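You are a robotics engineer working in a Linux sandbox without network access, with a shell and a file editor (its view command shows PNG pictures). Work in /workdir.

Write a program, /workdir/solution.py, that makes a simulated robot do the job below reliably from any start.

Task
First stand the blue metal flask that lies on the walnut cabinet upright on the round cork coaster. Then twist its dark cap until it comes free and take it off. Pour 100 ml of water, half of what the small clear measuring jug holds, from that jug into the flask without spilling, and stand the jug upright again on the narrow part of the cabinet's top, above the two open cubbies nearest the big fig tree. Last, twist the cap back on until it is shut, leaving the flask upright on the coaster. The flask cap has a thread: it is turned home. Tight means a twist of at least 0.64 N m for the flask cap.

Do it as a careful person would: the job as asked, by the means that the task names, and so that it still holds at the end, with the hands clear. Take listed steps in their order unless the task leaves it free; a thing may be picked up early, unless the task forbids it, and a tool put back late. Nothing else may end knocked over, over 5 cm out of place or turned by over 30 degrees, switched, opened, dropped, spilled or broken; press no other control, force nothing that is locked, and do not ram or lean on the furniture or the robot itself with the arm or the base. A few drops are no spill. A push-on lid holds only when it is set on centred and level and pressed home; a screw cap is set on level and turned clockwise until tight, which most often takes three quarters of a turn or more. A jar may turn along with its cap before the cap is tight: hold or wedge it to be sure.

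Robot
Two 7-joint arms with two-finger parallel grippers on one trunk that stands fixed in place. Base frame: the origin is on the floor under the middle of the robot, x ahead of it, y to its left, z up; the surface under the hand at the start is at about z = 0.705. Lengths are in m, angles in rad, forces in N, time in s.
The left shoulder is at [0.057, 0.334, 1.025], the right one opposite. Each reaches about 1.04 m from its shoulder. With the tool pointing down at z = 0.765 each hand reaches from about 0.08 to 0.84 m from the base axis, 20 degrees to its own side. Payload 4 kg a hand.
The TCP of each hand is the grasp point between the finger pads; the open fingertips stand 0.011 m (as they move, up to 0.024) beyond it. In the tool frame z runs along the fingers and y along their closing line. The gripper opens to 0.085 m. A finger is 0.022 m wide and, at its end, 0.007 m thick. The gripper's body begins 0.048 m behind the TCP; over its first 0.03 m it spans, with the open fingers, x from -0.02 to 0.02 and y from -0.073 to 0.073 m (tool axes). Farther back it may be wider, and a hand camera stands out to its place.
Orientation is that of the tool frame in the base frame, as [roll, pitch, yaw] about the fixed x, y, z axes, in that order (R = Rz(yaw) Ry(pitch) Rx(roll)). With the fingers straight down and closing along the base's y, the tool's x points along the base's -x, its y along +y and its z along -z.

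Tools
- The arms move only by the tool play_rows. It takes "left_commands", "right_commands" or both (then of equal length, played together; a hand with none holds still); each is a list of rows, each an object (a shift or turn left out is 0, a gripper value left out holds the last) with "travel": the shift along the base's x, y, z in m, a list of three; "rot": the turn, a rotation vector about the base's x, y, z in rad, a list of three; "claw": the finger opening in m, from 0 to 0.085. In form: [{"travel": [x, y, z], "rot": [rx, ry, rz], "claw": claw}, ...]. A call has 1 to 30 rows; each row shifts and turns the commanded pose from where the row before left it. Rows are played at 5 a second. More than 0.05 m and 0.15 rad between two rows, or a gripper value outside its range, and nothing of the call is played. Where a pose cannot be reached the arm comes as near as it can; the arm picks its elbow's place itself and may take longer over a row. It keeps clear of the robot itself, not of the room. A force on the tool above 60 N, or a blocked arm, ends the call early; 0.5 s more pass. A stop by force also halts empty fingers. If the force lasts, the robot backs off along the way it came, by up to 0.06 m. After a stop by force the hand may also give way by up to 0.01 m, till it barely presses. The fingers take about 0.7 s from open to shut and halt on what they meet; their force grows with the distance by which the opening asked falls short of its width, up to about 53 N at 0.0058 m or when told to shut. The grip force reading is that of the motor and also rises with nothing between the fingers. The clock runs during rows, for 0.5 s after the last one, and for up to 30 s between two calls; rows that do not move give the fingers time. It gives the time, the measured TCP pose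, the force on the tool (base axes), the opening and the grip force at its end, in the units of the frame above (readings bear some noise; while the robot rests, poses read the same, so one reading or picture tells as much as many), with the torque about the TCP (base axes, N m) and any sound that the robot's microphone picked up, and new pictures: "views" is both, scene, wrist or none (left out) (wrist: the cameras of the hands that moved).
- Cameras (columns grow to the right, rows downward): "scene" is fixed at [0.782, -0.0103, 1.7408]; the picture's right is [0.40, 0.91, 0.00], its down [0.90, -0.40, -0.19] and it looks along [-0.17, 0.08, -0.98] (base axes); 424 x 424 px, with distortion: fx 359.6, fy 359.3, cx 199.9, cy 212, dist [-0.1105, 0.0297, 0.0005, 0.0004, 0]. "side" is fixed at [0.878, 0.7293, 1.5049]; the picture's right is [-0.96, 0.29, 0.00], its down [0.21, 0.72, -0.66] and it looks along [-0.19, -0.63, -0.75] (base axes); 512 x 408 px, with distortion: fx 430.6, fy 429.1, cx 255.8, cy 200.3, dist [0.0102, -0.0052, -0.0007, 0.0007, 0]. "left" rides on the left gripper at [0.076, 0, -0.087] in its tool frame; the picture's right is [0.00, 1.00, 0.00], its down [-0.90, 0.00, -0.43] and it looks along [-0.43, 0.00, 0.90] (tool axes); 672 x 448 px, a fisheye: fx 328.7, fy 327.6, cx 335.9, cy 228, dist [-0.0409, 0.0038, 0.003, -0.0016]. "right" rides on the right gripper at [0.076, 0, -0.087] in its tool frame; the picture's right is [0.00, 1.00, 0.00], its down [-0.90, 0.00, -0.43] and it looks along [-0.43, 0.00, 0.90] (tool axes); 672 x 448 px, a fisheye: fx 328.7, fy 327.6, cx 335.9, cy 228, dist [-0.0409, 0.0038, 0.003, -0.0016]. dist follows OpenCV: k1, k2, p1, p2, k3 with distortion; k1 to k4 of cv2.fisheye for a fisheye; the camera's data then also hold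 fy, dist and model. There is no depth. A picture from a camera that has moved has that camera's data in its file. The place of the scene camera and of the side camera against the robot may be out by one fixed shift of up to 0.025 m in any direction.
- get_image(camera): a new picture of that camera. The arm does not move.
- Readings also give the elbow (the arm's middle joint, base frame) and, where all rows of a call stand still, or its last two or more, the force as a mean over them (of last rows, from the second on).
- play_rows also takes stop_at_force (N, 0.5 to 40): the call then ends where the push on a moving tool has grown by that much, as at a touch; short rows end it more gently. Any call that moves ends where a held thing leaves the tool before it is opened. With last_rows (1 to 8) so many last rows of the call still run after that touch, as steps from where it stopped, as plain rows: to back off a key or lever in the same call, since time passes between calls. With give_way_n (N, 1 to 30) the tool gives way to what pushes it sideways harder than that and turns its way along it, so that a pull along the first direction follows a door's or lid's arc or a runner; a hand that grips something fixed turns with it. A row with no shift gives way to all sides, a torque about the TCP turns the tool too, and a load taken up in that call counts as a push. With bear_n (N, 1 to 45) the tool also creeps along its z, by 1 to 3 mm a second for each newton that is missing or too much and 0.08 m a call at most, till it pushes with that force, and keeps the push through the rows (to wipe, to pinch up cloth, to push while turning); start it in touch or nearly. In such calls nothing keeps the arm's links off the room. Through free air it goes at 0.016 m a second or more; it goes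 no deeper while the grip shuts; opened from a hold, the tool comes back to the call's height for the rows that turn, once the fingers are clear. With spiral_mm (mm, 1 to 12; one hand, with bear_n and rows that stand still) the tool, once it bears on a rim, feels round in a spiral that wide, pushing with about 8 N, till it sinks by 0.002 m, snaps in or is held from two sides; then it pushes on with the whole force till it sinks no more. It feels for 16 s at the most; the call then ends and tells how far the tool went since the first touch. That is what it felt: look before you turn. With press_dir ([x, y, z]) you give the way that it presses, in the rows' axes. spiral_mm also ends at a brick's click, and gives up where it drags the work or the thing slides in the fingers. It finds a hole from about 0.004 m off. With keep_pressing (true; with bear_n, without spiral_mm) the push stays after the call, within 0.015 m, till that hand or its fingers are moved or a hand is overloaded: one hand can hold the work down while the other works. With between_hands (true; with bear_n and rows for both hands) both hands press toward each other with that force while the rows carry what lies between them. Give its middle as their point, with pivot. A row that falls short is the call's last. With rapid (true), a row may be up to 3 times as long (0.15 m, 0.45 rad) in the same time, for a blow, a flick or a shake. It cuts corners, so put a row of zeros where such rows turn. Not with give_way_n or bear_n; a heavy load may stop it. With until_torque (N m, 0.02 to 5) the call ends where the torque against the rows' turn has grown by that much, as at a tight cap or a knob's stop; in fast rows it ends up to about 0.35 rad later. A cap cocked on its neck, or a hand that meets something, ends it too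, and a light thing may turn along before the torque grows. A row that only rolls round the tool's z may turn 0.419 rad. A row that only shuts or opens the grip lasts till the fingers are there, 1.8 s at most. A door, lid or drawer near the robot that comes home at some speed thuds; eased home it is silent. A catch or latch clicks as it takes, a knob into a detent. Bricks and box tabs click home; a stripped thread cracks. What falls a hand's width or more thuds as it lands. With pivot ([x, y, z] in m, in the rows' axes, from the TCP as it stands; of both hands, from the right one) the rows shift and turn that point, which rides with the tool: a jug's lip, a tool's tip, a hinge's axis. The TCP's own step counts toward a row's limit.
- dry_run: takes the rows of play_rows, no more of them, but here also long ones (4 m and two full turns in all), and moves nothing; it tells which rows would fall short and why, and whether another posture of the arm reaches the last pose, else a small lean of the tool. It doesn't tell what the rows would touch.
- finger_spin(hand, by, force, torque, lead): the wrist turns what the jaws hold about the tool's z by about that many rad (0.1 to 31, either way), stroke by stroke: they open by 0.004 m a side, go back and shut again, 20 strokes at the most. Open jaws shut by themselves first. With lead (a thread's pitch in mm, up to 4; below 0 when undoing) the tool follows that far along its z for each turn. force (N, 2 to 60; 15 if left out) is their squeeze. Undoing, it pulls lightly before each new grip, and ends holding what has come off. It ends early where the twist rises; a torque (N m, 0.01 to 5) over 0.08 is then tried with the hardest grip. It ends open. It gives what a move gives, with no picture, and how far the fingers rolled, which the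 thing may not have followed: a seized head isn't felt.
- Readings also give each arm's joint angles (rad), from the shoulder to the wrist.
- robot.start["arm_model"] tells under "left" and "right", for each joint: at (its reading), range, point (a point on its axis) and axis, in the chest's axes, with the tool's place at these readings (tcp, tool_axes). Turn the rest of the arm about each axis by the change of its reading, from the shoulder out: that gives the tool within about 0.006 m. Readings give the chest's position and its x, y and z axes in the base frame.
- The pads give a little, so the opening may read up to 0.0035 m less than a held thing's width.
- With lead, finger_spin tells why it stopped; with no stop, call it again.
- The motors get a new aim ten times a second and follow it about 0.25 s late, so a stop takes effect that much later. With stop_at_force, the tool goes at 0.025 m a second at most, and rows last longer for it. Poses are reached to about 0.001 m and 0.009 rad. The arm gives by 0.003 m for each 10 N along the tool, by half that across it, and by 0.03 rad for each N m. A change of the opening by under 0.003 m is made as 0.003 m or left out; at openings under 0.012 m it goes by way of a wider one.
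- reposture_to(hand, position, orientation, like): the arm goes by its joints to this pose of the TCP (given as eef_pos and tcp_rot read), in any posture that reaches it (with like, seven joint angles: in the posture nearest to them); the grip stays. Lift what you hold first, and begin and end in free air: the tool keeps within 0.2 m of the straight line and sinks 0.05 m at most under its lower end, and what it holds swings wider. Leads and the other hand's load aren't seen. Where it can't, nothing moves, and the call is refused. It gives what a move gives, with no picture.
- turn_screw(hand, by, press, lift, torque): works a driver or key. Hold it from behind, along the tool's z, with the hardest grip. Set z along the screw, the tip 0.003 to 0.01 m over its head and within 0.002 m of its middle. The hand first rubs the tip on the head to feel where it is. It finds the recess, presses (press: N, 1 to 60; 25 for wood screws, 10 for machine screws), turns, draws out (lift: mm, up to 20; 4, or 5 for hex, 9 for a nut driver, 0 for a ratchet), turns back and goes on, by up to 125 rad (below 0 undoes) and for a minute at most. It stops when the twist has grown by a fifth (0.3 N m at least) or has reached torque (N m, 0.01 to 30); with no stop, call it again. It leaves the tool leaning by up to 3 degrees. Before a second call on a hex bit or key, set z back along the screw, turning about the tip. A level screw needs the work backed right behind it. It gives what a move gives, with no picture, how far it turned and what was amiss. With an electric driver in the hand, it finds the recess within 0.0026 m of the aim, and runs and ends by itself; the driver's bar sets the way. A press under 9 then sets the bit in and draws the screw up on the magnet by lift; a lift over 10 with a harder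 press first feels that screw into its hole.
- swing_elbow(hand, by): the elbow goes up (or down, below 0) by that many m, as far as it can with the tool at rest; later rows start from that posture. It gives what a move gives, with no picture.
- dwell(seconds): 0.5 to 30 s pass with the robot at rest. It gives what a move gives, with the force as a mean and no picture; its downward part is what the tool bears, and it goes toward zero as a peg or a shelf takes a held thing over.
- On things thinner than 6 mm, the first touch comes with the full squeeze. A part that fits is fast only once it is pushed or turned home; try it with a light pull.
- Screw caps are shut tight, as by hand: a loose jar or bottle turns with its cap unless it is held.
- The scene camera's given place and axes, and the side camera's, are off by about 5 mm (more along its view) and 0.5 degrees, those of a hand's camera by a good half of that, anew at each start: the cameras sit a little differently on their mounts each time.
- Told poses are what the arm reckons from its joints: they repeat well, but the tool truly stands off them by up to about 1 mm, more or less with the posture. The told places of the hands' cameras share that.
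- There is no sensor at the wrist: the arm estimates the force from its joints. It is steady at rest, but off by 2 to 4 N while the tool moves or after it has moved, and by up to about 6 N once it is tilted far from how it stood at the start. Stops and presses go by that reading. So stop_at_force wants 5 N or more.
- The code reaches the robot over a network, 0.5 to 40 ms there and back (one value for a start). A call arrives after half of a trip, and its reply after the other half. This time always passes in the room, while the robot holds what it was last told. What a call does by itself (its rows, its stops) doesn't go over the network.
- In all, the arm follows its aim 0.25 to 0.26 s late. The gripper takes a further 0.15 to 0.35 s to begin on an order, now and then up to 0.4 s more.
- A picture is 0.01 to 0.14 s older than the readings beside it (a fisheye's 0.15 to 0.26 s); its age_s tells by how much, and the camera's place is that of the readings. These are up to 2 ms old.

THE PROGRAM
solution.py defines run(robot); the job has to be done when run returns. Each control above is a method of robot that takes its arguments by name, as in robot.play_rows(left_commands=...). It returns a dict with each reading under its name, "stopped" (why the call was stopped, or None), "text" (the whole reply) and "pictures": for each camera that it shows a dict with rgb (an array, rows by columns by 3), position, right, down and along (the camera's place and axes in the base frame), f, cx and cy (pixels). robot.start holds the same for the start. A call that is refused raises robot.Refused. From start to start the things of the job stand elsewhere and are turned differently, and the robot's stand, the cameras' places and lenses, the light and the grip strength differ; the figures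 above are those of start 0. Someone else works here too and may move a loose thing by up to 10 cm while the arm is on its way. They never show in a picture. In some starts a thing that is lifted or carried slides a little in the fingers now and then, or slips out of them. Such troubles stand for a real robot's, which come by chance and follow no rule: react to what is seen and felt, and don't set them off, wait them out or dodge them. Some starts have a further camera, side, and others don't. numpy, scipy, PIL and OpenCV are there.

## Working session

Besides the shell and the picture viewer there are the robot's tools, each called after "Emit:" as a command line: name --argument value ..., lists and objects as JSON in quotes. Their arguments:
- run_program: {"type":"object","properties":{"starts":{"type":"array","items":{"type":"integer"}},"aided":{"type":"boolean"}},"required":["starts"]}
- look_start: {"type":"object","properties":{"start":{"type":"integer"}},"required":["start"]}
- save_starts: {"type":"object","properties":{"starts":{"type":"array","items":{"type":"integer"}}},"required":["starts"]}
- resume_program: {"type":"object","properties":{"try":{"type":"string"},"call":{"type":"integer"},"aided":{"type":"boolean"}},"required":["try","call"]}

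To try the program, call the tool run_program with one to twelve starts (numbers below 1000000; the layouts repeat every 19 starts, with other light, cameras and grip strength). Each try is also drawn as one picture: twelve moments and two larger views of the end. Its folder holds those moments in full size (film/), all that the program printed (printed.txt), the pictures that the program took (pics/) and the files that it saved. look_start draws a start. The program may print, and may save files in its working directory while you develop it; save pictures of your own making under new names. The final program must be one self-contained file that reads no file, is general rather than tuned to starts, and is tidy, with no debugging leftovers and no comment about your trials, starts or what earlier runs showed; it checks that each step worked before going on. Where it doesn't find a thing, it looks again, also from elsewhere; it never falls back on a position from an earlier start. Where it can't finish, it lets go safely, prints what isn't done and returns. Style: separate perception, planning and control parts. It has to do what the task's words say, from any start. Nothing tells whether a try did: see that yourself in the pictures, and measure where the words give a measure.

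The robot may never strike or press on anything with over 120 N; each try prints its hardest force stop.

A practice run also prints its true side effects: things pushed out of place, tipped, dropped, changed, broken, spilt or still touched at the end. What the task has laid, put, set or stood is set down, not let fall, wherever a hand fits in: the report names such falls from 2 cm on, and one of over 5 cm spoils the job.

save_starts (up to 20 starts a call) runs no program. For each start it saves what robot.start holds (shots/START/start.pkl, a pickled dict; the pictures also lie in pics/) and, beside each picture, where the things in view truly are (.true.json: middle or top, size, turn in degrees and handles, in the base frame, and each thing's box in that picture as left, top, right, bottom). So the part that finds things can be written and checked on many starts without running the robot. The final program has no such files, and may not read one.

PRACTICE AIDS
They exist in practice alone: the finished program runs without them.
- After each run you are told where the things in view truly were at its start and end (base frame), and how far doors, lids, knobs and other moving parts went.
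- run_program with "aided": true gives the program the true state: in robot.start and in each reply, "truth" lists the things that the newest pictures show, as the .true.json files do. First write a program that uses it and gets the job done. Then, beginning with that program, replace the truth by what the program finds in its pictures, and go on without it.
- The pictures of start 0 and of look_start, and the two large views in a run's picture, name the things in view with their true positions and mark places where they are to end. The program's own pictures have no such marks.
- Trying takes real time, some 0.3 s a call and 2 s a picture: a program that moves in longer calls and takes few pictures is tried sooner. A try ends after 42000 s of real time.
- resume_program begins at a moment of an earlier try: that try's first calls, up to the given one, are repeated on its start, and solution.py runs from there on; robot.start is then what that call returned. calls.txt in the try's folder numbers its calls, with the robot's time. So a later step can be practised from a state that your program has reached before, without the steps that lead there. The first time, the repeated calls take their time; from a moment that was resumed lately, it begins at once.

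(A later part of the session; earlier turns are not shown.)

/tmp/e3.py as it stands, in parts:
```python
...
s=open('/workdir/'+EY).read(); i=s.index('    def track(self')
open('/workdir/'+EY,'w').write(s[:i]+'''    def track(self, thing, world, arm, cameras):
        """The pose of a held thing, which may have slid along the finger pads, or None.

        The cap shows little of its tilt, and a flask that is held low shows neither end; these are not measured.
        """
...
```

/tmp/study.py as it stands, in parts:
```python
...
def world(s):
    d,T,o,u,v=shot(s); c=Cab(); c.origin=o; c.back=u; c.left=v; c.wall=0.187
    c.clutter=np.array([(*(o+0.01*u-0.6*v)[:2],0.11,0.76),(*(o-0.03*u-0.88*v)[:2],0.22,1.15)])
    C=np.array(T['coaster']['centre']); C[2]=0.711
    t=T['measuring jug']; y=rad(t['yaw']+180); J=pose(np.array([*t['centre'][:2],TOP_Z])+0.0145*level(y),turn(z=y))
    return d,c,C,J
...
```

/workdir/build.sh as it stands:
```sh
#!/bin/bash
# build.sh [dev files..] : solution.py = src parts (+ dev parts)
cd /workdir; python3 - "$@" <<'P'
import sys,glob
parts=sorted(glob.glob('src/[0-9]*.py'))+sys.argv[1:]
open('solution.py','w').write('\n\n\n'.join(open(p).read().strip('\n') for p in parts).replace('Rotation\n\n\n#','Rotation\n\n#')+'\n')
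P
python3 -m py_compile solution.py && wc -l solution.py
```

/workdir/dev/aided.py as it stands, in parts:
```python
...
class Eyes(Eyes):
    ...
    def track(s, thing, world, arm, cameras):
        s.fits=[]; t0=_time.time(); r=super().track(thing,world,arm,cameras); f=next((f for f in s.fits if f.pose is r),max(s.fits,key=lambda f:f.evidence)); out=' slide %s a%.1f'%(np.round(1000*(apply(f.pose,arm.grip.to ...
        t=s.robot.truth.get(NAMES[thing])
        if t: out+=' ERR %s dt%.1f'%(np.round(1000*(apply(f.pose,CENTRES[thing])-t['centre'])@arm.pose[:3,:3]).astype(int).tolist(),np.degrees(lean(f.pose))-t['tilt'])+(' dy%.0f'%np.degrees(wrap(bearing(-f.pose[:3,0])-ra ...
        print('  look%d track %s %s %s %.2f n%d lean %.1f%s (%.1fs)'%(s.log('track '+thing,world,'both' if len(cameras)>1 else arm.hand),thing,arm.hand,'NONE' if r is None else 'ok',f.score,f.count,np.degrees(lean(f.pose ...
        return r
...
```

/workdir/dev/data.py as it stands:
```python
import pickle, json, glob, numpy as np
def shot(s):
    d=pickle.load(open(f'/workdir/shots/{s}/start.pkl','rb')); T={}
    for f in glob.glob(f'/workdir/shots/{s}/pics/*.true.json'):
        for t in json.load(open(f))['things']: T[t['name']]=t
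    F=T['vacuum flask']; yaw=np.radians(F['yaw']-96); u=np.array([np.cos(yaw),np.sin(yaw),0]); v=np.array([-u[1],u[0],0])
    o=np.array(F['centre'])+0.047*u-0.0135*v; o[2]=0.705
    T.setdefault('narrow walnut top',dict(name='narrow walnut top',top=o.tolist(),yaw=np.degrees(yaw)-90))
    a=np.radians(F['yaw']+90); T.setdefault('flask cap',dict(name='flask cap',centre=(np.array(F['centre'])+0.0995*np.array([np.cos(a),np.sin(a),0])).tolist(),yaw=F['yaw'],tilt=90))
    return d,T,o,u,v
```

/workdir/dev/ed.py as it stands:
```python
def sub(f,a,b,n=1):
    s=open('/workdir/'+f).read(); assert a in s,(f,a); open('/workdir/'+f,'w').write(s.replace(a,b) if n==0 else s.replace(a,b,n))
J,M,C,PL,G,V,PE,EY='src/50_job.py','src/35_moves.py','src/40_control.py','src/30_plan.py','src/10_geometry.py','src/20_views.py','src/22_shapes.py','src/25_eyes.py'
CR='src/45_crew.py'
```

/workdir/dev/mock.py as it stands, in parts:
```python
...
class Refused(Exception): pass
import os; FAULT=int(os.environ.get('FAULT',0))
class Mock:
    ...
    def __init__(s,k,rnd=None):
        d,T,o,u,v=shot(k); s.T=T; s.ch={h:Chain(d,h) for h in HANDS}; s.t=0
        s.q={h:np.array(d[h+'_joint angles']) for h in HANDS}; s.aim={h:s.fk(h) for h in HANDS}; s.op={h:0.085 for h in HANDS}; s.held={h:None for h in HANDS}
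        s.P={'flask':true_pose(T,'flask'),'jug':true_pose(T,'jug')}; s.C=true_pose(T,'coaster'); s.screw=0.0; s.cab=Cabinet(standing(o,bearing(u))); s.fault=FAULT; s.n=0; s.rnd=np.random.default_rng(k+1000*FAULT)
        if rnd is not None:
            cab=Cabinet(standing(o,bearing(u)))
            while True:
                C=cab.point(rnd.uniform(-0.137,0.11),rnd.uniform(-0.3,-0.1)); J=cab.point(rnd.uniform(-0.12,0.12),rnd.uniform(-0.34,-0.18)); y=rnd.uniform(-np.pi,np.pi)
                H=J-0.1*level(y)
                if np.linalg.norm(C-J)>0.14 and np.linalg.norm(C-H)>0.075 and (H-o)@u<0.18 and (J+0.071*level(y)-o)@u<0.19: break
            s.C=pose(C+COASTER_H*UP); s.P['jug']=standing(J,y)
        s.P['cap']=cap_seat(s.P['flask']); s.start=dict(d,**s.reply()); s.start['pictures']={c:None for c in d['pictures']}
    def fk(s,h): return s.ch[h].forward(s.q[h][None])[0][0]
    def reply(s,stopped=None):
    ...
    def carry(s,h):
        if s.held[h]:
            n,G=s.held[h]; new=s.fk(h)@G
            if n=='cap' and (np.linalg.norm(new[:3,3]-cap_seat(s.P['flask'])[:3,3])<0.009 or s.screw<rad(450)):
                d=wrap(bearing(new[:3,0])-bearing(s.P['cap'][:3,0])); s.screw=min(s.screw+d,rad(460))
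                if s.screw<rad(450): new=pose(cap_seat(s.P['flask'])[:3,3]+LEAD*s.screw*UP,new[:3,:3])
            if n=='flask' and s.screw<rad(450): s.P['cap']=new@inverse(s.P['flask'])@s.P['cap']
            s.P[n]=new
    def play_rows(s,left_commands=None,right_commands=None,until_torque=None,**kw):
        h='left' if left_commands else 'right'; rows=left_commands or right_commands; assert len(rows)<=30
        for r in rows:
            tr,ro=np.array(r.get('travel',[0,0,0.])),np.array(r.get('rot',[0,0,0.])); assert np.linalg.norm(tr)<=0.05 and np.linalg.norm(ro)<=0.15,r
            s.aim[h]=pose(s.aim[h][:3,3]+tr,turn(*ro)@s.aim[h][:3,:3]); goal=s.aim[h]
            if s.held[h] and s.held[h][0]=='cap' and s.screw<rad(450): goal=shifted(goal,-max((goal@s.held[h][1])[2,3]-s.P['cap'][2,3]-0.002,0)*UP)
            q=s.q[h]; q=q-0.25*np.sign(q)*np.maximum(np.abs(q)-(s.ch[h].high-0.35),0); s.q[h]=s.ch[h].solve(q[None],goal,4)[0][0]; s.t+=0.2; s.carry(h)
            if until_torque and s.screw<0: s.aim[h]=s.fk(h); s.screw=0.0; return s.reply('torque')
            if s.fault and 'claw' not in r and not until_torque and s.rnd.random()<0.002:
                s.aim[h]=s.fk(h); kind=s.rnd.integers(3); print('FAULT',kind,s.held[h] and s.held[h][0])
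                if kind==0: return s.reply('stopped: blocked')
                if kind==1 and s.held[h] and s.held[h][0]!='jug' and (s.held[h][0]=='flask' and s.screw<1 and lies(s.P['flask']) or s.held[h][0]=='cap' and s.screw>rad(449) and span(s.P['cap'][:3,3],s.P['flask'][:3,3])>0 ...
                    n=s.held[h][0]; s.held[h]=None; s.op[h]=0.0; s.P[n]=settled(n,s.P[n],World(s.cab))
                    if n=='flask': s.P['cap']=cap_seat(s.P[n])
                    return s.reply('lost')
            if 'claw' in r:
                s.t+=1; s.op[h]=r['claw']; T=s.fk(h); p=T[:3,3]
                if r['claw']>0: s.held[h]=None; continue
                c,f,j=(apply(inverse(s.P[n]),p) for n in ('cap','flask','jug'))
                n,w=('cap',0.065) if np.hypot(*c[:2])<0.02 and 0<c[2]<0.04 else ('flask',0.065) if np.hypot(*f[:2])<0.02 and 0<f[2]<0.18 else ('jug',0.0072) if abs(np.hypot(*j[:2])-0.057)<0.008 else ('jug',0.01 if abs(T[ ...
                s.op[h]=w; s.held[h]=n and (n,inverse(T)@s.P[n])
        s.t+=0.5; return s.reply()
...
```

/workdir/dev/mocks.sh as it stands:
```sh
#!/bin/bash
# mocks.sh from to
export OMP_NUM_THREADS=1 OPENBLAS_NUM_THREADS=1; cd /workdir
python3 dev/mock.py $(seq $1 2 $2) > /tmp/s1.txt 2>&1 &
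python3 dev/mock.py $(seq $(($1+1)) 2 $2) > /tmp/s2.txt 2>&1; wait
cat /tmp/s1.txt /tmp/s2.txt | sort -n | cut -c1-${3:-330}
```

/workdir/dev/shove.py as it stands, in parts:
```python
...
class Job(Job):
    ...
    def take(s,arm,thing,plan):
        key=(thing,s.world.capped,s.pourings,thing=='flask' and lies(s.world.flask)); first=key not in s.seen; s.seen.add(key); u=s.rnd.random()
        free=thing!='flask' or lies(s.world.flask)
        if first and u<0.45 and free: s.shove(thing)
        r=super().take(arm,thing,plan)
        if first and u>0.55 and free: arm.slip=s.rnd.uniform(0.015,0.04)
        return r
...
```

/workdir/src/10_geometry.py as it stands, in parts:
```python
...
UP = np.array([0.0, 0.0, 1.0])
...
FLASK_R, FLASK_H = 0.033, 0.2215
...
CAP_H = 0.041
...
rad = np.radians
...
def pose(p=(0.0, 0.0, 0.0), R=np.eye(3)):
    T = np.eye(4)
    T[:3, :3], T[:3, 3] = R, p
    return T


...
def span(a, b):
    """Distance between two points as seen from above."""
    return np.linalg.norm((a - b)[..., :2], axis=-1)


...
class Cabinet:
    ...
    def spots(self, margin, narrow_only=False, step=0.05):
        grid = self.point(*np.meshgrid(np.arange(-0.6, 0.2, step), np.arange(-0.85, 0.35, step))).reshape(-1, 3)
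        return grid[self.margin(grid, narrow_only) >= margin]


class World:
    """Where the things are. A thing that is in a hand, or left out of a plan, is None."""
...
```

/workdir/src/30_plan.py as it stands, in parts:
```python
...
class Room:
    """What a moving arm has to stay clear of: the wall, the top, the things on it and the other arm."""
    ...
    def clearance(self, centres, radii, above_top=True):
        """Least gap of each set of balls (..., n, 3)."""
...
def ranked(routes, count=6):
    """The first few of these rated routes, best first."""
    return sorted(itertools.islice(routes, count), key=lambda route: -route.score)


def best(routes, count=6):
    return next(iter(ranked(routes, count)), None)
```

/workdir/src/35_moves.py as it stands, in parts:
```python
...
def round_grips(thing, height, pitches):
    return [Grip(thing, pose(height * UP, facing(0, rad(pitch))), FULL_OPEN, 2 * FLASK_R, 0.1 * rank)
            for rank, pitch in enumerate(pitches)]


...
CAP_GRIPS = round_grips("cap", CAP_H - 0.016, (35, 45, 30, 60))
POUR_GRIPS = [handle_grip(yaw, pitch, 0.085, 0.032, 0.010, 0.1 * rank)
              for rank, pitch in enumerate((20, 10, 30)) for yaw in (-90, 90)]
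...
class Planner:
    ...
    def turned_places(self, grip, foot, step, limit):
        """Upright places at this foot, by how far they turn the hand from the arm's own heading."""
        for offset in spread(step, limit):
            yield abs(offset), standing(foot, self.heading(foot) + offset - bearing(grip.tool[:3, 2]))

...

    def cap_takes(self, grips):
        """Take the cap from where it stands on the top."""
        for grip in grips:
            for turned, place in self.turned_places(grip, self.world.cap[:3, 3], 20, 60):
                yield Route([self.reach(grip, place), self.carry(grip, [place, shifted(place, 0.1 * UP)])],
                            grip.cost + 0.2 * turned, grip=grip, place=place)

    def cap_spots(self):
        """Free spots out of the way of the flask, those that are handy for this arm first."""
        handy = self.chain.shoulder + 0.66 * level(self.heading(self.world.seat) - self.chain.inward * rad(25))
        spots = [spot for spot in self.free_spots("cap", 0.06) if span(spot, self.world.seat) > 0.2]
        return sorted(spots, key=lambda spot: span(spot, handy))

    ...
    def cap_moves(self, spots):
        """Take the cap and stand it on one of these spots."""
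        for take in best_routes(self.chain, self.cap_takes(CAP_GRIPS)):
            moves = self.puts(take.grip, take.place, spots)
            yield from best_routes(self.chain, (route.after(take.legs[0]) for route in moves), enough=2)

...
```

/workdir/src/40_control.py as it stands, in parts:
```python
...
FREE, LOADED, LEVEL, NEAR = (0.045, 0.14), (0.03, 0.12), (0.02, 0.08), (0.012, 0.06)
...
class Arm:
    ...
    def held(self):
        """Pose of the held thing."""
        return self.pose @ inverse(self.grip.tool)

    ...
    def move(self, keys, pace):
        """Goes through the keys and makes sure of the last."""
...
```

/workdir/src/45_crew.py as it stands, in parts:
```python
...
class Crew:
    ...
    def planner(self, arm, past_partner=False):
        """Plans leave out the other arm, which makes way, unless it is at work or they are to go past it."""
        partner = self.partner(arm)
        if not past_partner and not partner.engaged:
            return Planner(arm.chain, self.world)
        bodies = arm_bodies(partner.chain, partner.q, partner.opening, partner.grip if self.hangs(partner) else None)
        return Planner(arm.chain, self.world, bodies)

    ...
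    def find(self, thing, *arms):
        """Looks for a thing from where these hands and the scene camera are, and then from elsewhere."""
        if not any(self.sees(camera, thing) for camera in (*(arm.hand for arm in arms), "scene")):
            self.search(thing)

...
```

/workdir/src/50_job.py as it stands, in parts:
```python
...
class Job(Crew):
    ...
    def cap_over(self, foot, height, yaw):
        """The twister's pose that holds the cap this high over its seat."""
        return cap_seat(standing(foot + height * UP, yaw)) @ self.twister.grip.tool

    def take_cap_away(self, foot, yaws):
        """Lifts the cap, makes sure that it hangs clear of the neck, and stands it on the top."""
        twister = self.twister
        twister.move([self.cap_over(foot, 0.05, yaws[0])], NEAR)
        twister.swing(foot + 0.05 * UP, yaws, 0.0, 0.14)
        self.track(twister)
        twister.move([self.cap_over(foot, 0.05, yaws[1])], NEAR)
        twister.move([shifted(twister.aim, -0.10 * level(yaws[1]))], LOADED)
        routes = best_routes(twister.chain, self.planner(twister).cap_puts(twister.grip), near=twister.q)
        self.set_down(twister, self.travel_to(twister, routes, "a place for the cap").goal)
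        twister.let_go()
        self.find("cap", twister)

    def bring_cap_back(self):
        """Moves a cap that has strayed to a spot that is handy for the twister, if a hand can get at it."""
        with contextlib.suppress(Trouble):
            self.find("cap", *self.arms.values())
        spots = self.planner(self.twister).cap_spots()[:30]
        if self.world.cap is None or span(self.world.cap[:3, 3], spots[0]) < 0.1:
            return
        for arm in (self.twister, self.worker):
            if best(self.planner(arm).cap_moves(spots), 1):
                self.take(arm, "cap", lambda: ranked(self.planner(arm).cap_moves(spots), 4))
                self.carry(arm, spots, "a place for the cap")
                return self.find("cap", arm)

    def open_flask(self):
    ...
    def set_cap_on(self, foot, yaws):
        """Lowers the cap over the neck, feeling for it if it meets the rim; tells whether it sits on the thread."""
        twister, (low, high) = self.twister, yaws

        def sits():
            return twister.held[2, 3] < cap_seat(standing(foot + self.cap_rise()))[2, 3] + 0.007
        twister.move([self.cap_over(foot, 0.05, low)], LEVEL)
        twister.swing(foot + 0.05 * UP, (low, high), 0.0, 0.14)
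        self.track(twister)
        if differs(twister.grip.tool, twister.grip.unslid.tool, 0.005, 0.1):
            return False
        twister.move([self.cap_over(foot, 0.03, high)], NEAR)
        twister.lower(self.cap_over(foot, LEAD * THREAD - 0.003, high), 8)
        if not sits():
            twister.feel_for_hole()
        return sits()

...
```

```bash
cd /workdir && python3 - <<'E'
import sys; sys.path.insert(0,'dev')
from ed import *
sub('dev/mock.py',"""            if 'claw' in r:
                s.t+=1;""","""            if DROP and not s.dropped and s.held[h] and s.held[h][0]=='cap' and s.screw>rad(449) and 0.06<span(s.P['cap'][:3,3],s.P['flask'][:3,3]) and s.rnd.random()<0.1:
                w=World(s.cab); w.flask,w.jug,w.coaster=s.P['flask'],s.P['jug'],s.C; sp=s.cab.spots(0.04,step=0.01); g=Room(w).clearance((sp+0.02*UP)[:,None],FLASK_R,False)
                sp=sp[(g>0.003)&(span(sp,w.seat)>0.085)&(span(sp,w.seat)<0.25)]; p=sp[s.rnd.integers(len(sp))]; s.P['cap']=pose(p); s.dropped=True
                print('DROP du dv',np.round([(p-w.seat)@s.cab.back,(p-w.seat)@s.cab.left],2)); s.held[h]=None; s.op[h]=0.0; s.aim[h]=s.fk(h); return s.reply('lost')
            if 'claw' in r:
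                s.t+=1;""")
sub('dev/mock.py',"FAULT=int(os.environ.get('FAULT',0))","FAULT=int(os.environ.get('FAULT',0)); DROP=int(os.environ.get('DROP',0))")
sub('dev/mock.py',"s.rnd=np.random.default_rng(k+1000*FAULT)","s.rnd=np.random.default_rng(k+1000*FAULT+77*DROP); s.dropped=False")
E
DROP=1 LIMIT=150 timeout 575 dev/mocks.sh 0 18 420
```

```text
0 jug 0.05 -0.15 sim 408 real 36 repo 15 meaN shaN star oper shar pour pour shur Nonr  ['DROP du dv [0.12 0.2 ]', 'Trouble: the cap slipped out of the left hand.']
1 jug -0.10 0.05 sim 530 real 34 repo 12 meaN shaN star oper pour pour shur shar shur shar shur Nonr  ['DROP du dv [ 0.05 -0.14]', 'Trouble: the cap slipped out of the left hand.', 'Trouble: the left hand finds no way to the cap.']
2 jug 0.00 0.00 sim 366 real 28 repo 9 meaN shaN star oper shar pour shur Nonr  ['DROP du dv [0.03 0.24]', 'Trouble: the cap slipped out of the left hand.']
3 jug -0.05 0.05 sim 557 real 74 repo 27 meaN shaN star oper shar pour pour shur shar shur shar shur shar shur shar shur shar shur shar shur  ['DROP du dv [0.09 0.02]', 'Trouble: the cap slipped out of the left hand.', 'Trouble: the left hand finds no way to the cap.', 'Trouble: the left hand finds no way to the cap.', 'Trouble: the left hand finds no way to the cap.', 'Trouble: the left hand finds no way to the cap.
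4 jug -0.05 0.10 sim 468 real 64 repo 18 meaN shaN star oper shar pour shur shar shur shar shur shar shur shar shur shar shur shar shur  ['DROP du dv [0.06 0.06]', 'Trouble: the cap slipped out of the left hand.', 'Trouble: the left hand finds no way to the cap.', 'Trouble: the left hand finds no way to the cap.', 'Trouble: the left hand finds no way to the cap.', 'Trouble: the left hand finds no way to the cap.', 'T
5 jug -0.05 0.05 sim 466 real 31 repo 18 meaN shaN star oper shar pour shur shar shur shar shur Nonr  ['DROP du dv [ 0.08 -0.09]', 'Trouble: the cap slipped out of the left hand.', 'Trouble: the left hand finds no way to the cap.', 'Trouble: the left hand finds no way to the cap.']
6 jug -0.00 0.10 sim 543 real 26 repo 11 meaN shaN stal opel shal poul poul shul shal shul Nonl  ['DROP du dv [-0.05 -0.09]', 'Trouble: the cap slipped out of the right hand.', 'Trouble: the right hand finds no way to the cap.']
7 jug -0.05 -0.00 sim 363 real 30 repo 9 meaN shaN star oper pour pour shur Nonr  []
8 jug 0.00 0.00 sim 440 real 43 repo 16 meaN shaN star oper shar pour pour shur Nonr  ['DROP du dv [-0.02  0.21]', 'Trouble: the cap slipped out of the left hand.']
9 jug -0.05 0.10 sim 503 real 21 repo 14 meaN shaN star oper shar pour pour shur Nonr  ['DROP du dv [-0.2  0.1]', 'Trouble: the cap slipped out of the left hand.']
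10 jug 0.00 0.05 sim 486 real 38 repo 18 meaN shaN star oper shar pour pour shur shar shur shar shur shar shur shar shur shar shur shar shur  ['DROP du dv [0.03 0.08]', 'Trouble: the cap slipped out of the left hand.', 'Trouble: the left hand finds no way to the cap.', 'Trouble: the left hand finds no way to the cap.', 'Trouble: the left hand finds no way to the cap.', 'Trouble: the left hand finds no way to the cap.
11 jug -0.05 0.05 sim 402 real 27 repo 14 meaN shaN star oper shar pour pour shur Nonr  ['DROP du dv [0.07 0.15]', 'Trouble: the cap slipped out of the left hand.']
12 jug 0.00 0.10 sim 727 real 138 repo 25 meaN shaN stal opel shal stal poul shul shal stal shul shal stal shul shal stal shul shal stal shul shal stal shul  ['DROP du dv [-0.01  0.15]', 'Trouble: the cap slipped out of the right hand.', 'Trouble: the right hand finds no way to the cap.', 'Trouble: the right hand finds no way to the cap.', 'Trouble: the right hand finds no way to the cap.', 'Trouble: the right hand f
13 jug -0.05 0.10 sim 572 real 83 repo 23 meaN shaN star oper shar pour pour shur shar shur shar shur shar shur shar shur shar shur shar shur  ['DROP du dv [ 0.16 -0.12]', 'Trouble: the cap slipped out of the left hand.', 'Trouble: the left hand finds no way to the cap.', 'Trouble: the left hand finds no way to the cap.', 'Trouble: the left hand finds no way to the cap.', 'Trouble: the left hand finds no way to the c
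14 jug 0.05 -0.20 sim 375 real 37 repo 10 meaN shaN star oper shar pour pour shur Nonr  ['DROP du dv [0.03 0.14]', 'Trouble: the cap slipped out of the left hand.']
15 jug 0.00 0.00 sim 428 real 34 repo 12 meaN shaN star oper shar pour pour shur Nonr  ['DROP du dv [ 0.01 -0.1 ]', 'Trouble: the cap slipped out of the left hand.']
16 jug -0.10 0.10 sim 369 real 117 repo 14 meaN shaN star oper shar pour shur shar shur shar shur shar shur shar shur shar shur shar shur  ['DROP du dv [ 0.11 -0.03]', 'Trouble: the cap slipped out of the left hand.', 'Trouble: the left hand finds no way to the cap.', 'Trouble: the left hand finds no way to the cap.', 'Trouble: the left hand finds no way to the cap.', 'Trouble: the left hand finds no way to the cap.'
17 jug -0.10 0.05 sim 406 real 27 repo 14 meaN shaN star oper shar pour pour shur Nonr  ['DROP du dv [-0.07 -0.12]', 'Trouble: the cap slipped out of the left hand.']
18 jug 0.05 -0.20 sim 352 real 32 repo 9 meaN shaN star oper shar pour shur Nonr  ['DROP du dv [0.14 0.13]', 'Trouble: the cap slipped out of the left hand.']
```

```bash
cd /workdir && python3 - <<'E'
import sys; sys.path.insert(0,'dev')
from ed import *
sub(M,"""    def cap_takes(self, grips):
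""","""    def cap_takes(self, grips, limit=60):
""")
sub(M,"self.turned_places(grip, self.world.cap[:3, 3], 20, 60)","self.turned_places(grip, self.world.cap[:3, 3], 20, limit)")
sub(M,"self.cap_takes(CAP_GRIPS)):","self.cap_takes(CAP_GRIPS + STEEP_CAP_GRIPS, 120)):")
sub(M,"""POUR_GRIPS = [""","""STEEP_CAP_GRIPS = round_grips("cap", CAP_H - 0.016, (70, 85))
POUR_GRIPS = [""")
E
export OMP_NUM_THREADS=1 DROP=1 LIMIT=150; (python3 dev/mock.py 3 4 10 1 5 > /tmp/s1.txt &  python3 dev/mock.py 12 13 16 6 > /tmp/s2.txt; wait); cat /tmp/s1.txt /tmp/s2.txt | cut -c1-330; python3 dev/mock.py -v 6 | sed -n '/DROP/,/STEP None/p' | grep -v "^  #" 
```

```text
3 jug -0.05 0.05 sim 557 real 87 repo 27 meaN shaN star oper shar pour pour shur shar shur shar shur shar shur shar shur shar shur shar shur  ['DROP du dv [0.09 0.02]', 'Trouble: the cap slipped out of the left hand.', 'Trouble: the left hand finds no way to the cap.', 'Trouble: the left hand finds no way to the cap.', 'Trouble:
4 jug -0.05 0.10 sim 468 real 71 repo 18 meaN shaN star oper shar pour shur shar shur shar shur shar shur shar shur shar shur shar shur  ['DROP du dv [0.06 0.06]', 'Trouble: the cap slipped out of the left hand.', 'Trouble: the left hand finds no way to the cap.', 'Trouble: the left hand finds no way to the cap.', 'Trouble: the 
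10 jug 0.00 0.05 sim 486 real 37 repo 18 meaN shaN star oper shar pour pour shur shar shur shar shur shar shur shar shur shar shur shar shur  ['DROP du dv [0.03 0.08]', 'Trouble: the cap slipped out of the left hand.', 'Trouble: the left hand finds no way to the cap.', 'Trouble: the left hand finds no way to the cap.', 'Trouble:
1 jug -0.10 0.05 sim 530 real 37 repo 12 meaN shaN star oper pour pour shur shar shur shar shur Nonr  ['DROP du dv [ 0.05 -0.14]', 'Trouble: the cap slipped out of the left hand.', 'Trouble: the left hand finds no way to the cap.']
5 jug -0.05 0.05 sim 466 real 33 repo 18 meaN shaN star oper shar pour shur shar shur shar shur Nonr  ['DROP du dv [ 0.08 -0.09]', 'Trouble: the cap slipped out of the left hand.', 'Trouble: the left hand finds no way to the cap.', 'Trouble: the left hand finds no way to the cap.']
12 jug 0.00 0.10 sim 727 real 145 repo 25 meaN shaN stal opel shal stal poul shul shal stal shul shal stal shul shal stal shul shal stal shul shal stal shul  ['DROP du dv [-0.01  0.15]', 'Trouble: the cap slipped out of the right hand.', 'Trouble: the right hand finds no way to the cap.', 'Trouble: the right hand finds no way to
13 jug -0.05 0.10 sim 572 real 82 repo 23 meaN shaN star oper shar pour pour shur shar shur shar shur shar shur shar shur shar shur shar shur  ['DROP du dv [ 0.16 -0.12]', 'Trouble: the cap slipped out of the left hand.', 'Trouble: the left hand finds no way to the cap.', 'Trouble: the left hand finds no way to the cap.', 'Troub
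16 jug -0.10 0.10 sim 369 real 118 repo 14 meaN shaN star oper shar pour shur shar shur shar shur shar shur shar shur shar shur shar shur  ['DROP du dv [ 0.11 -0.03]', 'Trouble: the cap slipped out of the left hand.', 'Trouble: the left hand finds no way to the cap.', 'Trouble: the left hand finds no way to the cap.', 'Trouble: 
6 jug -0.00 0.10 sim 543 real 26 repo 11 meaN shaN stal opel shal poul poul shul shal shul Nonl  ['DROP du dv [-0.05 -0.09]', 'Trouble: the cap slipped out of the right hand.', 'Trouble: the right hand finds no way to the cap.']
DROP du dv [-0.05 -0.09]
Trouble: the cap slipped out of the right hand.
STEP share_out worker left t222
STEP pour worker left t222
STEP pour worker left t255
STEP shut_flask worker left t327
Trouble: the right hand finds no way to the cap.
STEP share_out worker left t377
STEP shut_flask worker left t377
STEP None worker left t540
6 jug -0.00 0.10 sim 543 real 25 repo 11 meaN shaN stal opel shal poul poul shul shal shul Nonl  ['DROP du dv [-0.05 -0.09]', 'Trouble: the cap slipped out of the right hand.', 'Trouble: the right hand finds no way to the cap.']
```

```bash
cd /workdir && python3 - <<'E'
import sys; sys.path.insert(0,'dev')
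from ed import *
sub(M,"""    def cap_takes(self, grips, limit=60):
""","""    def cap_takes(self, grips):
""")
sub(M,"self.turned_places(grip, self.world.cap[:3, 3], 20, limit)","self.turned_places(grip, self.world.cap[:3, 3], 20, 60)")
sub(M,"self.cap_takes(CAP_GRIPS + STEEP_CAP_GRIPS, 120)):","self.cap_takes(CAP_GRIPS)):")
sub(M,"""STEEP_CAP_GRIPS = round_grips("cap", CAP_H - 0.016, (70, 85))
""","")
sub(J,'''        spots = self.planner(self.twister).cap_spots()[:30]
        if self.world.cap is None or span(self.world.cap[:3, 3], spots[0]) < 0.1:
            return
        for arm in (self.twister, self.worker):
            if best(self.planner(arm).cap_moves(spots), 1):
                self.take(arm, "cap", lambda: ranked(self.planner(arm).cap_moves(spots), 4))
                self.carry(arm, spots, "a place for the cap")
                return self.find("cap", arm)
''','''        spots = self.planner(self.twister).cap_spots()
        if self.world.cap is None or span(self.world.cap[:3, 3], spots[0]) < 0.1:
            return
        for arm in (self.twister, self.worker):
            if best(self.planner(arm).cap_moves(spots), 1):
                self.take(arm, "cap", lambda: ranked(self.planner(arm).cap_moves(spots), 4))
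                self.carry(arm, spots, "a place for the cap")
                return self.find("cap", arm)
''')
E
export OMP_NUM_THREADS=1 DROP=1 LIMIT=200; (python3 dev/mock.py 1 5 17 15 > /tmp/s1.txt &  python3 dev/mock.py -v 12 | sed -n '/DROP/,$p' | grep -v "^  #\|^  look" > /tmp/s2.txt; wait); cat /tmp/s1.txt /tmp/s2.txt | cut -c1-330
```

```text
1 jug -0.10 0.05 sim 530 real 35 repo 12 meaN shaN star oper pour pour shur shar shur shar shur Nonr  ['DROP du dv [ 0.05 -0.14]', 'Trouble: the cap slipped out of the left hand.', 'Trouble: the left hand finds no way to the cap.']
5 jug -0.05 0.05 sim 466 real 32 repo 18 meaN shaN star oper shar pour shur shar shur shar shur Nonr  ['DROP du dv [ 0.08 -0.09]', 'Trouble: the cap slipped out of the left hand.', 'Trouble: the left hand finds no way to the cap.', 'Trouble: the left hand finds no way to the cap.']
17 jug -0.10 0.05 sim 406 real 28 repo 14 meaN shaN star oper shar pour pour shur Nonr  ['DROP du dv [-0.07 -0.12]', 'Trouble: the cap slipped out of the left hand.']
15 jug 0.00 0.00 sim 428 real 35 repo 12 meaN shaN star oper shar pour pour shur Nonr  ['DROP du dv [ 0.01 -0.1 ]', 'Trouble: the cap slipped out of the left hand.']
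DROP du dv [-0.01  0.15]
Trouble: the cap slipped out of the right hand.
STEP share_out worker left t241
STEP stand_flask worker left t241
STEP pour worker left t276
STEP shut_flask worker left t343
Trouble: the right hand finds no way to the cap.
STEP share_out worker left t392
STEP stand_flask worker left t392
STEP shut_flask worker left t422
Trouble: the right hand finds no way to the cap.
STEP share_out worker left t460
STEP stand_flask worker left t460
STEP shut_flask worker left t491
Trouble: the right hand finds no way to the cap.
STEP share_out worker left t529
STEP stand_flask worker left t529
STEP shut_flask worker left t559
Trouble: the right hand finds no way to the cap.
STEP share_out worker left t598
STEP stand_flask worker left t598
STEP shut_flask worker left t628
Trouble: the right hand finds no way to the cap.
STEP share_out worker left t666
STEP stand_flask worker left t666
STEP shut_flask worker left t697
Trouble: the right hand finds no way to the cap.
Not done: stand the flask on the coaster; shut the flask again.
12 jug 0.00 0.10 sim 727 real 138 repo 25 meaN shaN stal opel shal stal poul shul shal stal shul shal stal shul shal stal shul shal stal shul shal stal shul  ['DROP du dv [-0.01  0.15]', 'Trouble: the cap slipped out of the right hand.', 'Trouble: the right hand finds no way to the cap.', 'Trouble: the right hand finds no way to
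```

```bash
cd /workdir && grep -E "STEP|locate cap|locate flask (left|right)" runs/021_start69/log.txt | cut -c1-120 | head -60; export OMP_NUM_THREADS=1 DROP=1 LIMIT=60; python3 dev/mock.py -v 12 | sed -n '/DROP/,$p' | grep -E "STEP|Trouble|cap\[" | sed -e 's/ F\[.*|//' | cut -c1-170 | head -40
```

```text
  look6 locate flask left ok 0.68 n109 d0.34 at [0.58, 0.782, 0.738] moved [4, 0, 0] a0 ERR [0, -1, 0] a0 (2.6s)
STEP measure_fill worker None t9
STEP share_out worker None t40
STEP stand_flask worker left t40
  look22 locate flask left ok 0.56 n142 d0.31 at [0.58, 0.783, 0.738] moved [1, 0, 0] a0 ERR [0, 0, 0] a0 (3.4s)
  look29 locate flask left ok 0.74 n121 d0.31 at [0.674, 0.695, 0.711] moved [0, 1, 0] a0 ERR [0, 0, 0] a0 (2.6s)
STEP open_flask worker left t118
  look33 locate flask left ok 0.63 n61 d0.24 at [0.674, 0.696, 0.711] moved [0, 1, 0] a0 ERR [0, 1, 0] a0 (2.7s)
  look36 locate flask right ok 0.75 n111 d0.39 at [0.668, -0.016, 0.705] moved [0, 0, 0] a0 ERR [1, 0, 0] a0 (3.7s)
  look39 locate cap right ok 0.48 n71 d0.22 at [0.775, -0.121, 0.705] moved [1, 0, 0] a0 ERR [3, 0, 0] a0 (3.2s)
  look41 locate cap scene NONE 0.00 n0 (0.1s)
  look46 locate flask left ok 0.64 n61 d0.24 at [0.678, 0.695, 0.711] moved [1, 1, 0] a0 ERR [1, 1, 0] a0 (2.4s)
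  look50 locate cap scene NONE 0.00 n0 (0.0s)
STEP pour worker left t315
  look53 locate flask right ok 0.64 n123 d0.94 at [0.68, 0.699, 0.711] moved [1, 4, 0] a0 ERR [3, 5, 0] a0 (0.1s)
  look55 locate flask right ok 0.68 n123 d0.94 at [0.68, 0.7, 0.711] moved [2, 5, 0] a0 ERR [3, 6, 0] a0 (98.5s)
  look67 locate cap scene NONE 0.00 n0 (0.0s)
STEP shut_flask worker left t413
  look68 locate cap scene NONE 0.00 n0 (0.0s)
  look69 locate cap right ok 0.72 n75 d0.46 at [0.771, -0.121, 0.705] moved [-4, 1, 0] a0 ERR [-1, 0, 0] a0 (2.2s)
  look70 locate flask left ok 0.63 n61 d0.24 at [0.678, 0.694, 0.711] moved [0, -1, 0] a0 ERR [1, 0, 0] a0 (2.4s)
  look73 locate cap right ok 0.57 n73 d0.22 at [0.773, -0.12, 0.705] moved [2, 0, 0] a0 ERR [1, 1, 0] a0 (2.6s)
  look74 locate flask right ok 0.57 n65 d0.38 at [0.667, -0.014, 0.705] moved [0, 1, 0] a0 ERR [1, 0, 0] a0 (2.5s)
  look81 locate flask left ok 0.63 n61 d0.23 at [0.676, 0.697, 0.711] moved [0, 0, 0] a0 ERR [1, 1, 0] a0 (2.2s)
STEP None worker left t612
Trouble: the cap slipped out of the right hand.
  #75 t221.8 play l n30 [0.5588, 0.5814, 1.01] o0.0650 cap[0.
  #76 t228.1 play l n29 [0.5588, 0.0206, 1.01] o0.0650 cap[0.
  #77 t233.2 play l n23 [0.5588, 0.0206, 0.765] o0.0650 cap[0
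  #78 t236.5 play l n14 [0.5588, 0.0206, 0.728] o0.0650 cap[0
STEP share_out worker left t241
12 jug -0.12 -0.20 sim 241 real 60 repo 10 meaN shaN stal opel shal  ['DROP du dv [-0.01  0.15]', 'Trouble: the cap slipped out of the right hand.', 'TIMEOUT ']
```

```bash
cd /workdir && python3 - <<'E'
import sys; sys.path.insert(0,'dev')
from ed import *
sub(J,"""        twister.move([self.cap_over(foot, 0.05, low)], LEVEL)
""","""        self.track(twister)
        twister.move([self.cap_over(foot, 0.05, low)], LEVEL)
""")
E
./build.sh dev/aided.py dev/shove.py
```

```text
2441 solution.py
```

Emit:
run_program --starts '[62,68,56,39,42,51,21,66,69,77,78,79]' --aided true

```text
start 62: the program ran to its end; ended at 628 s after 319 calls; force stops 0; side effects: none; picture: runs/023_start62/film.png
truly, at the start (base frame, m): vacuum flask middle [0.813, 0.182, 0.738], turned 96.0 degrees; coaster middle [0.864, 0.033, 0.708], turned 110.0 degrees; measuring jug middle [0.803, -0.155, 0.777], turned 75.0 degrees; narrow walnut top top [0.86, 0.168, 0.705], turned -90.0 degrees; flask cap middle [0.714, 0.172, 0.738], turned 96.0 degrees
truly, at the end (base frame, m): vacuum flask middle [0.862, 0.034, 0.812], turned -115.0 degrees; coaster middle [0.865, 0.031, 0.708], turned 110.0 degrees; measuring jug middle [0.847, 0.226, 0.777], turned 142.0 degrees; narrow walnut top top [0.86, 0.168, 0.705], turned -90.0 degrees; flask cap middle [0.862, 0.034, 0.912], turned -156.0 degrees; dark cloth middle [0.854, -0.403, 0.721], its own corners [[0.833, -0.383, 0.706], [0.783, -0.44, 0.721], [0.911, -0.51, 0.706], [0.913, -0.363, 0.706]], 37% lying open
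FAKE shove coaster [-0.085 -0.006  0.   ] FAKE slip jug at 0.026 Trouble: the jug slipped out of the right hand. real 1134 s

start 68: the program ran to its end; ended at 666 s after 332 calls; force stops 0; side effects: none; picture: runs/023_start68/film.png
truly, at the start (base frame, m): vacuum flask middle [0.763, 0.182, 0.738], turned 96.0 degrees; coaster middle [0.838, 0.059, 0.708], turned -8.0 degrees; measuring jug middle [0.798, -0.085, 0.777], turned -172.0 degrees; flask cap middle [0.664, 0.172, 0.738], turned 96.0 degrees
truly, at the end (base frame, m): vacuum flask middle [0.837, 0.058, 0.812], turned -118.0 degrees; coaster middle [0.84, 0.06, 0.708], turned -8.0 degrees; measuring jug middle [0.757, 0.203, 0.777], turned -95.0 degrees; narrow walnut top top [0.81, 0.168, 0.705], turned -90.0 degrees; flask cap middle [0.837, 0.058, 0.912], turned 34.0 degrees; dark cloth middle [0.804, -0.403, 0.721], its own corners [[0.783, -0.383, 0.706], [0.733, -0.44, 0.721], [0.861, -0.51, 0.706], [0.863, -0.363, 0.706]], 37% lying open
FAKE shove flask [0.025 0.066 0.   ] FAKE shove jug [-0.03  -0.064  0.   ] real 1235 s

start 56: the program ran to its end; ended at 392 s after 196 calls; force stops 0; side effects: none; picture: runs/023_start56/film.png
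truly, at the start (base frame, m): vacuum flask middle [0.813, 0.082, 0.738], turned 96.0 degrees; coaster middle [0.757, -0.046, 0.708], turned 74.0 degrees; measuring jug middle [0.814, -0.266, 0.777], turned -105.0 degrees; narrow walnut top top [0.86, 0.068, 0.705], turned -90.0 degrees; flask cap middle [0.714, 0.072, 0.738], turned 96.0 degrees
truly, at the end (base frame, m): vacuum flask middle [0.757, -0.046, 0.812], turned -118.0 degrees; coaster middle [0.758, -0.046, 0.708], turned 74.0 degrees; measuring jug middle [0.914, -0.145, 0.777], turned -77.0 degrees; narrow walnut top top [0.86, 0.068, 0.705], turned -90.0 degrees; flask cap middle [0.757, -0.046, 0.912], turned -141.0 degrees; dark cloth middle [0.854, -0.503, 0.721], its own corners [[0.833, -0.483, 0.706], [0.783, -0.54, 0.721], [0.911, -0.61, 0.706], [0.913, -0.463, 0.706]], 37% lying open
FAKE shove jug [0.003 0.062 0.   ] FAKE shove cap [ 0.085 -0.024  0.   ] real 749 s

start 39: the program ran to its end; ended at 512 s after 268 calls; force stops 0; side effects: none; picture: runs/023_start39/film.png
truly, at the start (base frame, m): vacuum flask middle [0.863, 0.082, 0.738], turned 96.0 degrees; coaster middle [0.844, -0.075, 0.708], turned 179.0 degrees; measuring jug middle [0.822, -0.241, 0.777], turned -17.0 degrees; narrow walnut top top [0.91, 0.068, 0.705], turned -90.0 degrees; flask cap middle [0.764, 0.072, 0.738], turned 96.0 degrees
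truly, at the end (base frame, m): vacuum flask middle [0.846, -0.075, 0.812], turned -120.0 degrees; coaster middle [0.846, -0.076, 0.708], turned 179.0 degrees; measuring jug middle [0.814, 0.155, 0.777], turned -72.0 degrees; narrow walnut top top [0.91, 0.068, 0.705], turned -90.0 degrees; flask cap middle [0.846, -0.075, 0.912], turned -29.0 degrees; dark cloth middle [0.904, -0.503, 0.721], its own corners [[0.883, -0.483, 0.706], [0.833, -0.54, 0.721], [0.961, -0.61, 0.706], [0.963, -0.463, 0.706]], 37% lying open
FAKE shove coaster [-0.017  0.037  0.   ] FAKE shove jug [ 0.029 -0.093  0.   ] FAKE shove cap [-0.032  0.032  0.   ] real 935 s

start 42: the program ran to its end; ended at 746 s after 384 calls; force stops 0; side effects: none; picture: runs/023_start42/film.png
truly, at the start (base frame, m): vacuum flask middle [0.813, 0.132, 0.738], turned 96.0 degrees; coaster middle [0.798, -0.176, 0.708], turned -13.0 degrees; measuring jug middle [0.964, -0.107, 0.777], turned 176.0 degrees; narrow walnut top top [0.86, 0.118, 0.705], turned -90.0 degrees; flask cap middle [0.714, 0.122, 0.738], turned 96.0 degrees
truly, at the end (base frame, m): vacuum flask middle [0.794, -0.174, 0.812], turned -106.0 degrees; coaster middle [0.798, -0.175, 0.708], turned -13.0 degrees; measuring jug middle [0.815, 0.054, 0.777], turned -79.0 degrees; narrow walnut top top [0.86, 0.118, 0.705], turned -90.0 degrees; flask cap middle [0.788, 0.186, 0.725], turned -42.0 degrees; dark cloth middle [0.854, -0.453, 0.721], its own corners [[0.833, -0.433, 0.706], [0.783, -0.49, 0.721], [0.911, -0.56, 0.706], [0.913, -0.413, 0.706]], 37% lying open; pothos in a red pot middle [0.812, -0.712, 0.884], turned -90.0 degrees; plant saucer middle [0.825, -0.71, 0.714], turned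 -90.0 degrees
FAKE slip jug at 0.044 Trouble: the jug slipped out of the right hand. FAKE shove coaster [-0.048 -0.022  0.   ] FAKE shove flask [ 0.009 -0.04   0.   ] Trouble: the cap slipped out of the left hand. FAKE slip cap at 0.032 Trouble: the cap slipped out of the left hand. FAKE slip jug at 0.019 Trouble: the jug slipped out of the right hand. FAKE slip cap at 0.041 Trouble: the cap slipped out of the left hand. Trouble: the cap slipped out of the left hand. Trouble: the left arm was stopped (left hand): the held thing left the tool; the commanded pose is now the measured one. Trouble: the left han real 1316 s

start 51: the program ran to its end; ended at 513 s after 258 calls; force stops 0; side effects: none; picture: runs/023_start51/film.png
truly, at the start (base frame, m): vacuum flask middle [0.813, 0.082, 0.738], turned 96.0 degrees; coaster middle [0.78, -0.04, 0.708], turned -90.0 degrees; measuring jug middle [0.842, -0.205, 0.777], turned -28.0 degrees; narrow walnut top top [0.86, 0.068, 0.705], turned -90.0 degrees; flask cap middle [0.714, 0.072, 0.738], turned 96.0 degrees
truly, at the end (base frame, m): vacuum flask middle [0.775, -0.04, 0.812], turned -118.0 degrees; coaster middle [0.782, -0.041, 0.708], turned -90.0 degrees; measuring jug middle [0.916, -0.142, 0.777], turned -78.0 degrees; narrow walnut top top [0.86, 0.068, 0.705], turned -90.0 degrees; flask cap middle [0.775, -0.04, 0.912], turned -41.0 degrees; dark cloth middle [0.854, -0.503, 0.721], its own corners [[0.833, -0.483, 0.706], [0.783, -0.54, 0.721], [0.911, -0.61, 0.706], [0.913, -0.463, 0.706]], 37% lying open
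FAKE shove coaster [ 0.094 -0.009  0.   ] FAKE slip flask at 0.035 Trouble: the flask slipped out of the left hand. FAKE shove jug [-0.032 -0.057  0.   ] FAKE shove cap [ 0.058 -0.029  0.   ] real 918 s

start 21: the program ran to its end; ended at 526 s after 276 calls; force stops 0; side effects: none; picture: runs/023_start21/film.png
truly, at the start (base frame, m): vacuum flask middle [0.863, 0.132, 0.738], turned 96.0 degrees; coaster middle [0.775, -0.007, 0.708], turned -19.0 degrees; measuring jug middle [0.975, -0.073, 0.777], turned 116.0 degrees; narrow walnut top top [0.91, 0.118, 0.705], turned -90.0 degrees; flask cap middle [0.764, 0.122, 0.738], turned 96.0 degrees
truly, at the end (base frame, m): vacuum flask middle [0.773, -0.011, 0.812], turned -110.0 degrees; coaster middle [0.776, -0.007, 0.708], turned -19.0 degrees; measuring jug middle [0.852, 0.178, 0.777], turned 137.0 degrees; narrow walnut top top [0.91, 0.118, 0.705], turned -90.0 degrees; flask cap middle [0.773, -0.011, 0.912], turned 38.0 degrees; dark cloth middle [0.904, -0.453, 0.721], its own corners [[0.883, -0.433, 0.706], [0.833, -0.49, 0.721], [0.961, -0.56, 0.706], [0.963, -0.413, 0.706]], 37% lying open
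FAKE shove flask [ 0.065 -0.014  0.   ] FAKE slip jug at 0.026 Trouble: the jug slipped out of the right hand. FAKE slip cap at 0.041 Trouble: the cap slipped out of the left hand. real 1001 s

start 66: the program ran to its end; ended at 664 s after 380 calls; force stops 0; side effects: none; picture: runs/023_start66/film.png
truly, at the start (base frame, m): vacuum flask middle [0.813, 0.082, 0.738], turned 96.0 degrees; coaster middle [0.916, -0.034, 0.708], turned 85.0 degrees; measuring jug middle [0.854, -0.18, 0.777], turned 13.0 degrees; narrow walnut top top [0.86, 0.068, 0.705], turned -90.0 degrees; flask cap middle [0.714, 0.072, 0.738], turned 96.0 degrees
truly, at the end (base frame, m): vacuum flask middle [0.916, -0.033, 0.812], turned -119.0 degrees; coaster middle [0.916, -0.034, 0.708], turned 86.0 degrees; measuring jug middle [0.815, 0.157, 0.777], turned -59.0 degrees; narrow walnut top top [0.86, 0.068, 0.705], turned -90.0 degrees; flask cap middle [0.916, -0.033, 0.912], turned -35.0 degrees; dark cloth middle [0.854, -0.503, 0.721], its own corners [[0.833, -0.483, 0.706], [0.783, -0.54, 0.721], [0.911, -0.61, 0.706], [0.913, -0.463, 0.706]], 37% lying open
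FAKE shove coaster [0.045 0.016 0.   ] FAKE slip flask at 0.065 Trouble: the flask slipped out of the left hand. FAKE shove jug [ 0.004 -0.044  0.   ] FAKE slip cap at 0.041 Trouble: the cap slipped out of the left hand. real 1144 s

start 69: the program ran to its end; ended at 641 s after 286 calls; force stops 0; side effects: none; picture: runs/023_start69/film.png
truly, at the start (base frame, m): vacuum flask middle [0.516, 0.704, 0.738], turned 141.0 degrees; coaster middle [0.676, 0.695, 0.708], turned -51.0 degrees; measuring jug middle [0.612, 0.522, 0.777], turned 101.0 degrees; narrow walnut top top [0.56, 0.728, 0.705], turned -45.0 degrees; flask cap middle [0.453, 0.627, 0.738], turned 141.0 degrees
truly, at the end (base frame, m): vacuum flask middle [0.675, 0.695, 0.812], turned -87.0 degrees; coaster middle [0.676, 0.695, 0.708], turned -51.0 degrees; measuring jug middle [0.478, 0.804, 0.777], turned 121.0 degrees; narrow walnut top top [0.56, 0.728, 0.705], turned -45.0 degrees; flask cap middle [0.675, 0.695, 0.912], turned 24.0 degrees
truly, parts that move: first walnut drawer slides from 0 (shut) to 270 (open) mm: 0 at the start, 0 to 0 on the way, 0 at the end
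FAKE shove coaster [0.037 0.02  0.   ] FAKE slip flask at 0.035 Trouble: the flask slipped out of the left hand. FAKE shove jug [0.043 0.034 0.   ] FAKE shove cap [ 0.006 -0.042  0.   ] real 1133 s

start 77: the program ran to its end; ended at 648 s after 343 calls; force stops 0; side effects: none; picture: runs/023_start77/film.png
truly, at the start (base frame, m): vacuum flask middle [0.863, 0.082, 0.738], turned 96.0 degrees; coaster middle [0.844, -0.075, 0.708], turned 179.0 degrees; measuring jug middle [0.822, -0.241, 0.777], turned -17.0 degrees; narrow walnut top top [0.91, 0.068, 0.705], turned -90.0 degrees; flask cap middle [0.764, 0.072, 0.738], turned 96.0 degrees
truly, at the end (base frame, m): vacuum flask middle [0.843, -0.074, 0.812], turned -116.0 degrees; coaster middle [0.845, -0.077, 0.708], turned 179.0 degrees; measuring jug middle [0.908, 0.107, 0.777], turned -107.0 degrees; narrow walnut top top [0.91, 0.068, 0.705], turned -90.0 degrees; flask cap middle [0.843, -0.074, 0.912], turned 1.0 degrees; dark cloth middle [0.904, -0.503, 0.721], its own corners [[0.883, -0.483, 0.706], [0.833, -0.54, 0.721], [0.961, -0.61, 0.706], [0.963, -0.463, 0.706]], 37% lying open
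FAKE slip flask at 0.035 Trouble: the flask slipped out of the left hand. FAKE slip cap at 0.041 Trouble: the cap slipped out of the left hand. real 1094 s

start 78: the program ran to its end; ended at 472 s after 236 calls; force stops 0; side effects: measuring jug tipped; spilled 197 ml or g; measuring jug was dropped, not set down; something was spilt; picture: runs/023_start78/film.png
truly, at the start (base frame, m): vacuum flask middle [0.863, 0.132, 0.738], turned 96.0 degrees; coaster middle [0.775, -0.007, 0.708], turned -19.0 degrees; measuring jug middle [0.975, -0.073, 0.777], turned 116.0 degrees; narrow walnut top top [0.91, 0.119, 0.705], turned -90.0 degrees
truly, at the end (base frame, m): vacuum flask middle [0.863, 0.132, 0.738], turned 96.0 degrees; coaster middle [0.775, -0.007, 0.708], turned -19.0 degrees; measuring jug middle [0.681, 0.645, 0.048], turned 67.0 degrees; narrow walnut top top [0.91, 0.119, 0.705], turned -90.0 degrees; flask cap middle [0.764, 0.123, 0.738], turned 96.0 degrees; dark cloth middle [0.904, -0.453, 0.721], its own corners [[0.884, -0.433, 0.706], [0.833, -0.49, 0.721], [0.961, -0.56, 0.706], [0.963, -0.413, 0.706]], 37% lying open
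FAKE slip jug at 0.044 Trouble: the jug slipped out of the right hand. Trouble: the jug is not to be seen. Trouble: the jug is not to be seen. Trouble: the jug is not to be seen. Trouble: the jug is not to be seen. Trouble: the jug is not to be seen. Trouble: the jug is not to be seen. Trouble: the jug is not to be seen. Not done: stand the flask on the coaster; take off its cap; pour 100 ml into it; stand the jug on the narrow top; shut the flask again. real 2116 s

start 79: the program ran to its end; ended at 506 s after 254 calls; force stops 0; side effects: none; picture: runs/023_start79/film.png
truly, at the start (base frame, m): vacuum flask middle [0.763, 0.082, 0.738], turned 96.0 degrees; coaster middle [0.699, -0.226, 0.708], turned -157.0 degrees; measuring jug middle [0.901, -0.113, 0.777], turned 159.0 degrees; narrow walnut top top [0.81, 0.068, 0.705], turned -90.0 degrees; flask cap middle [0.664, 0.072, 0.738], turned 96.0 degrees
truly, at the end (base frame, m): vacuum flask middle [0.693, -0.227, 0.812], turned -117.0 degrees; coaster middle [0.699, -0.226, 0.708], turned -156.0 degrees; measuring jug middle [0.865, 0.057, 0.777], turned -77.0 degrees; narrow walnut top top [0.81, 0.068, 0.705], turned -90.0 degrees; flask cap middle [0.693, -0.227, 0.912], turned -27.0 degrees; dark cloth middle [0.804, -0.503, 0.721], its own corners [[0.783, -0.483, 0.706], [0.733, -0.54, 0.721], [0.861, -0.61, 0.706], [0.863, -0.463, 0.706]], 37% lying open; pothos in a red pot middle [0.762, -0.762, 0.884], turned -90.0 degrees
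FAKE shove flask [ 0.035 -0.061  0.   ] FAKE shove jug [-0.056 -0.028  0.   ] FAKE shove cap [-0.031  0.039  0.   ] real 927 s
```

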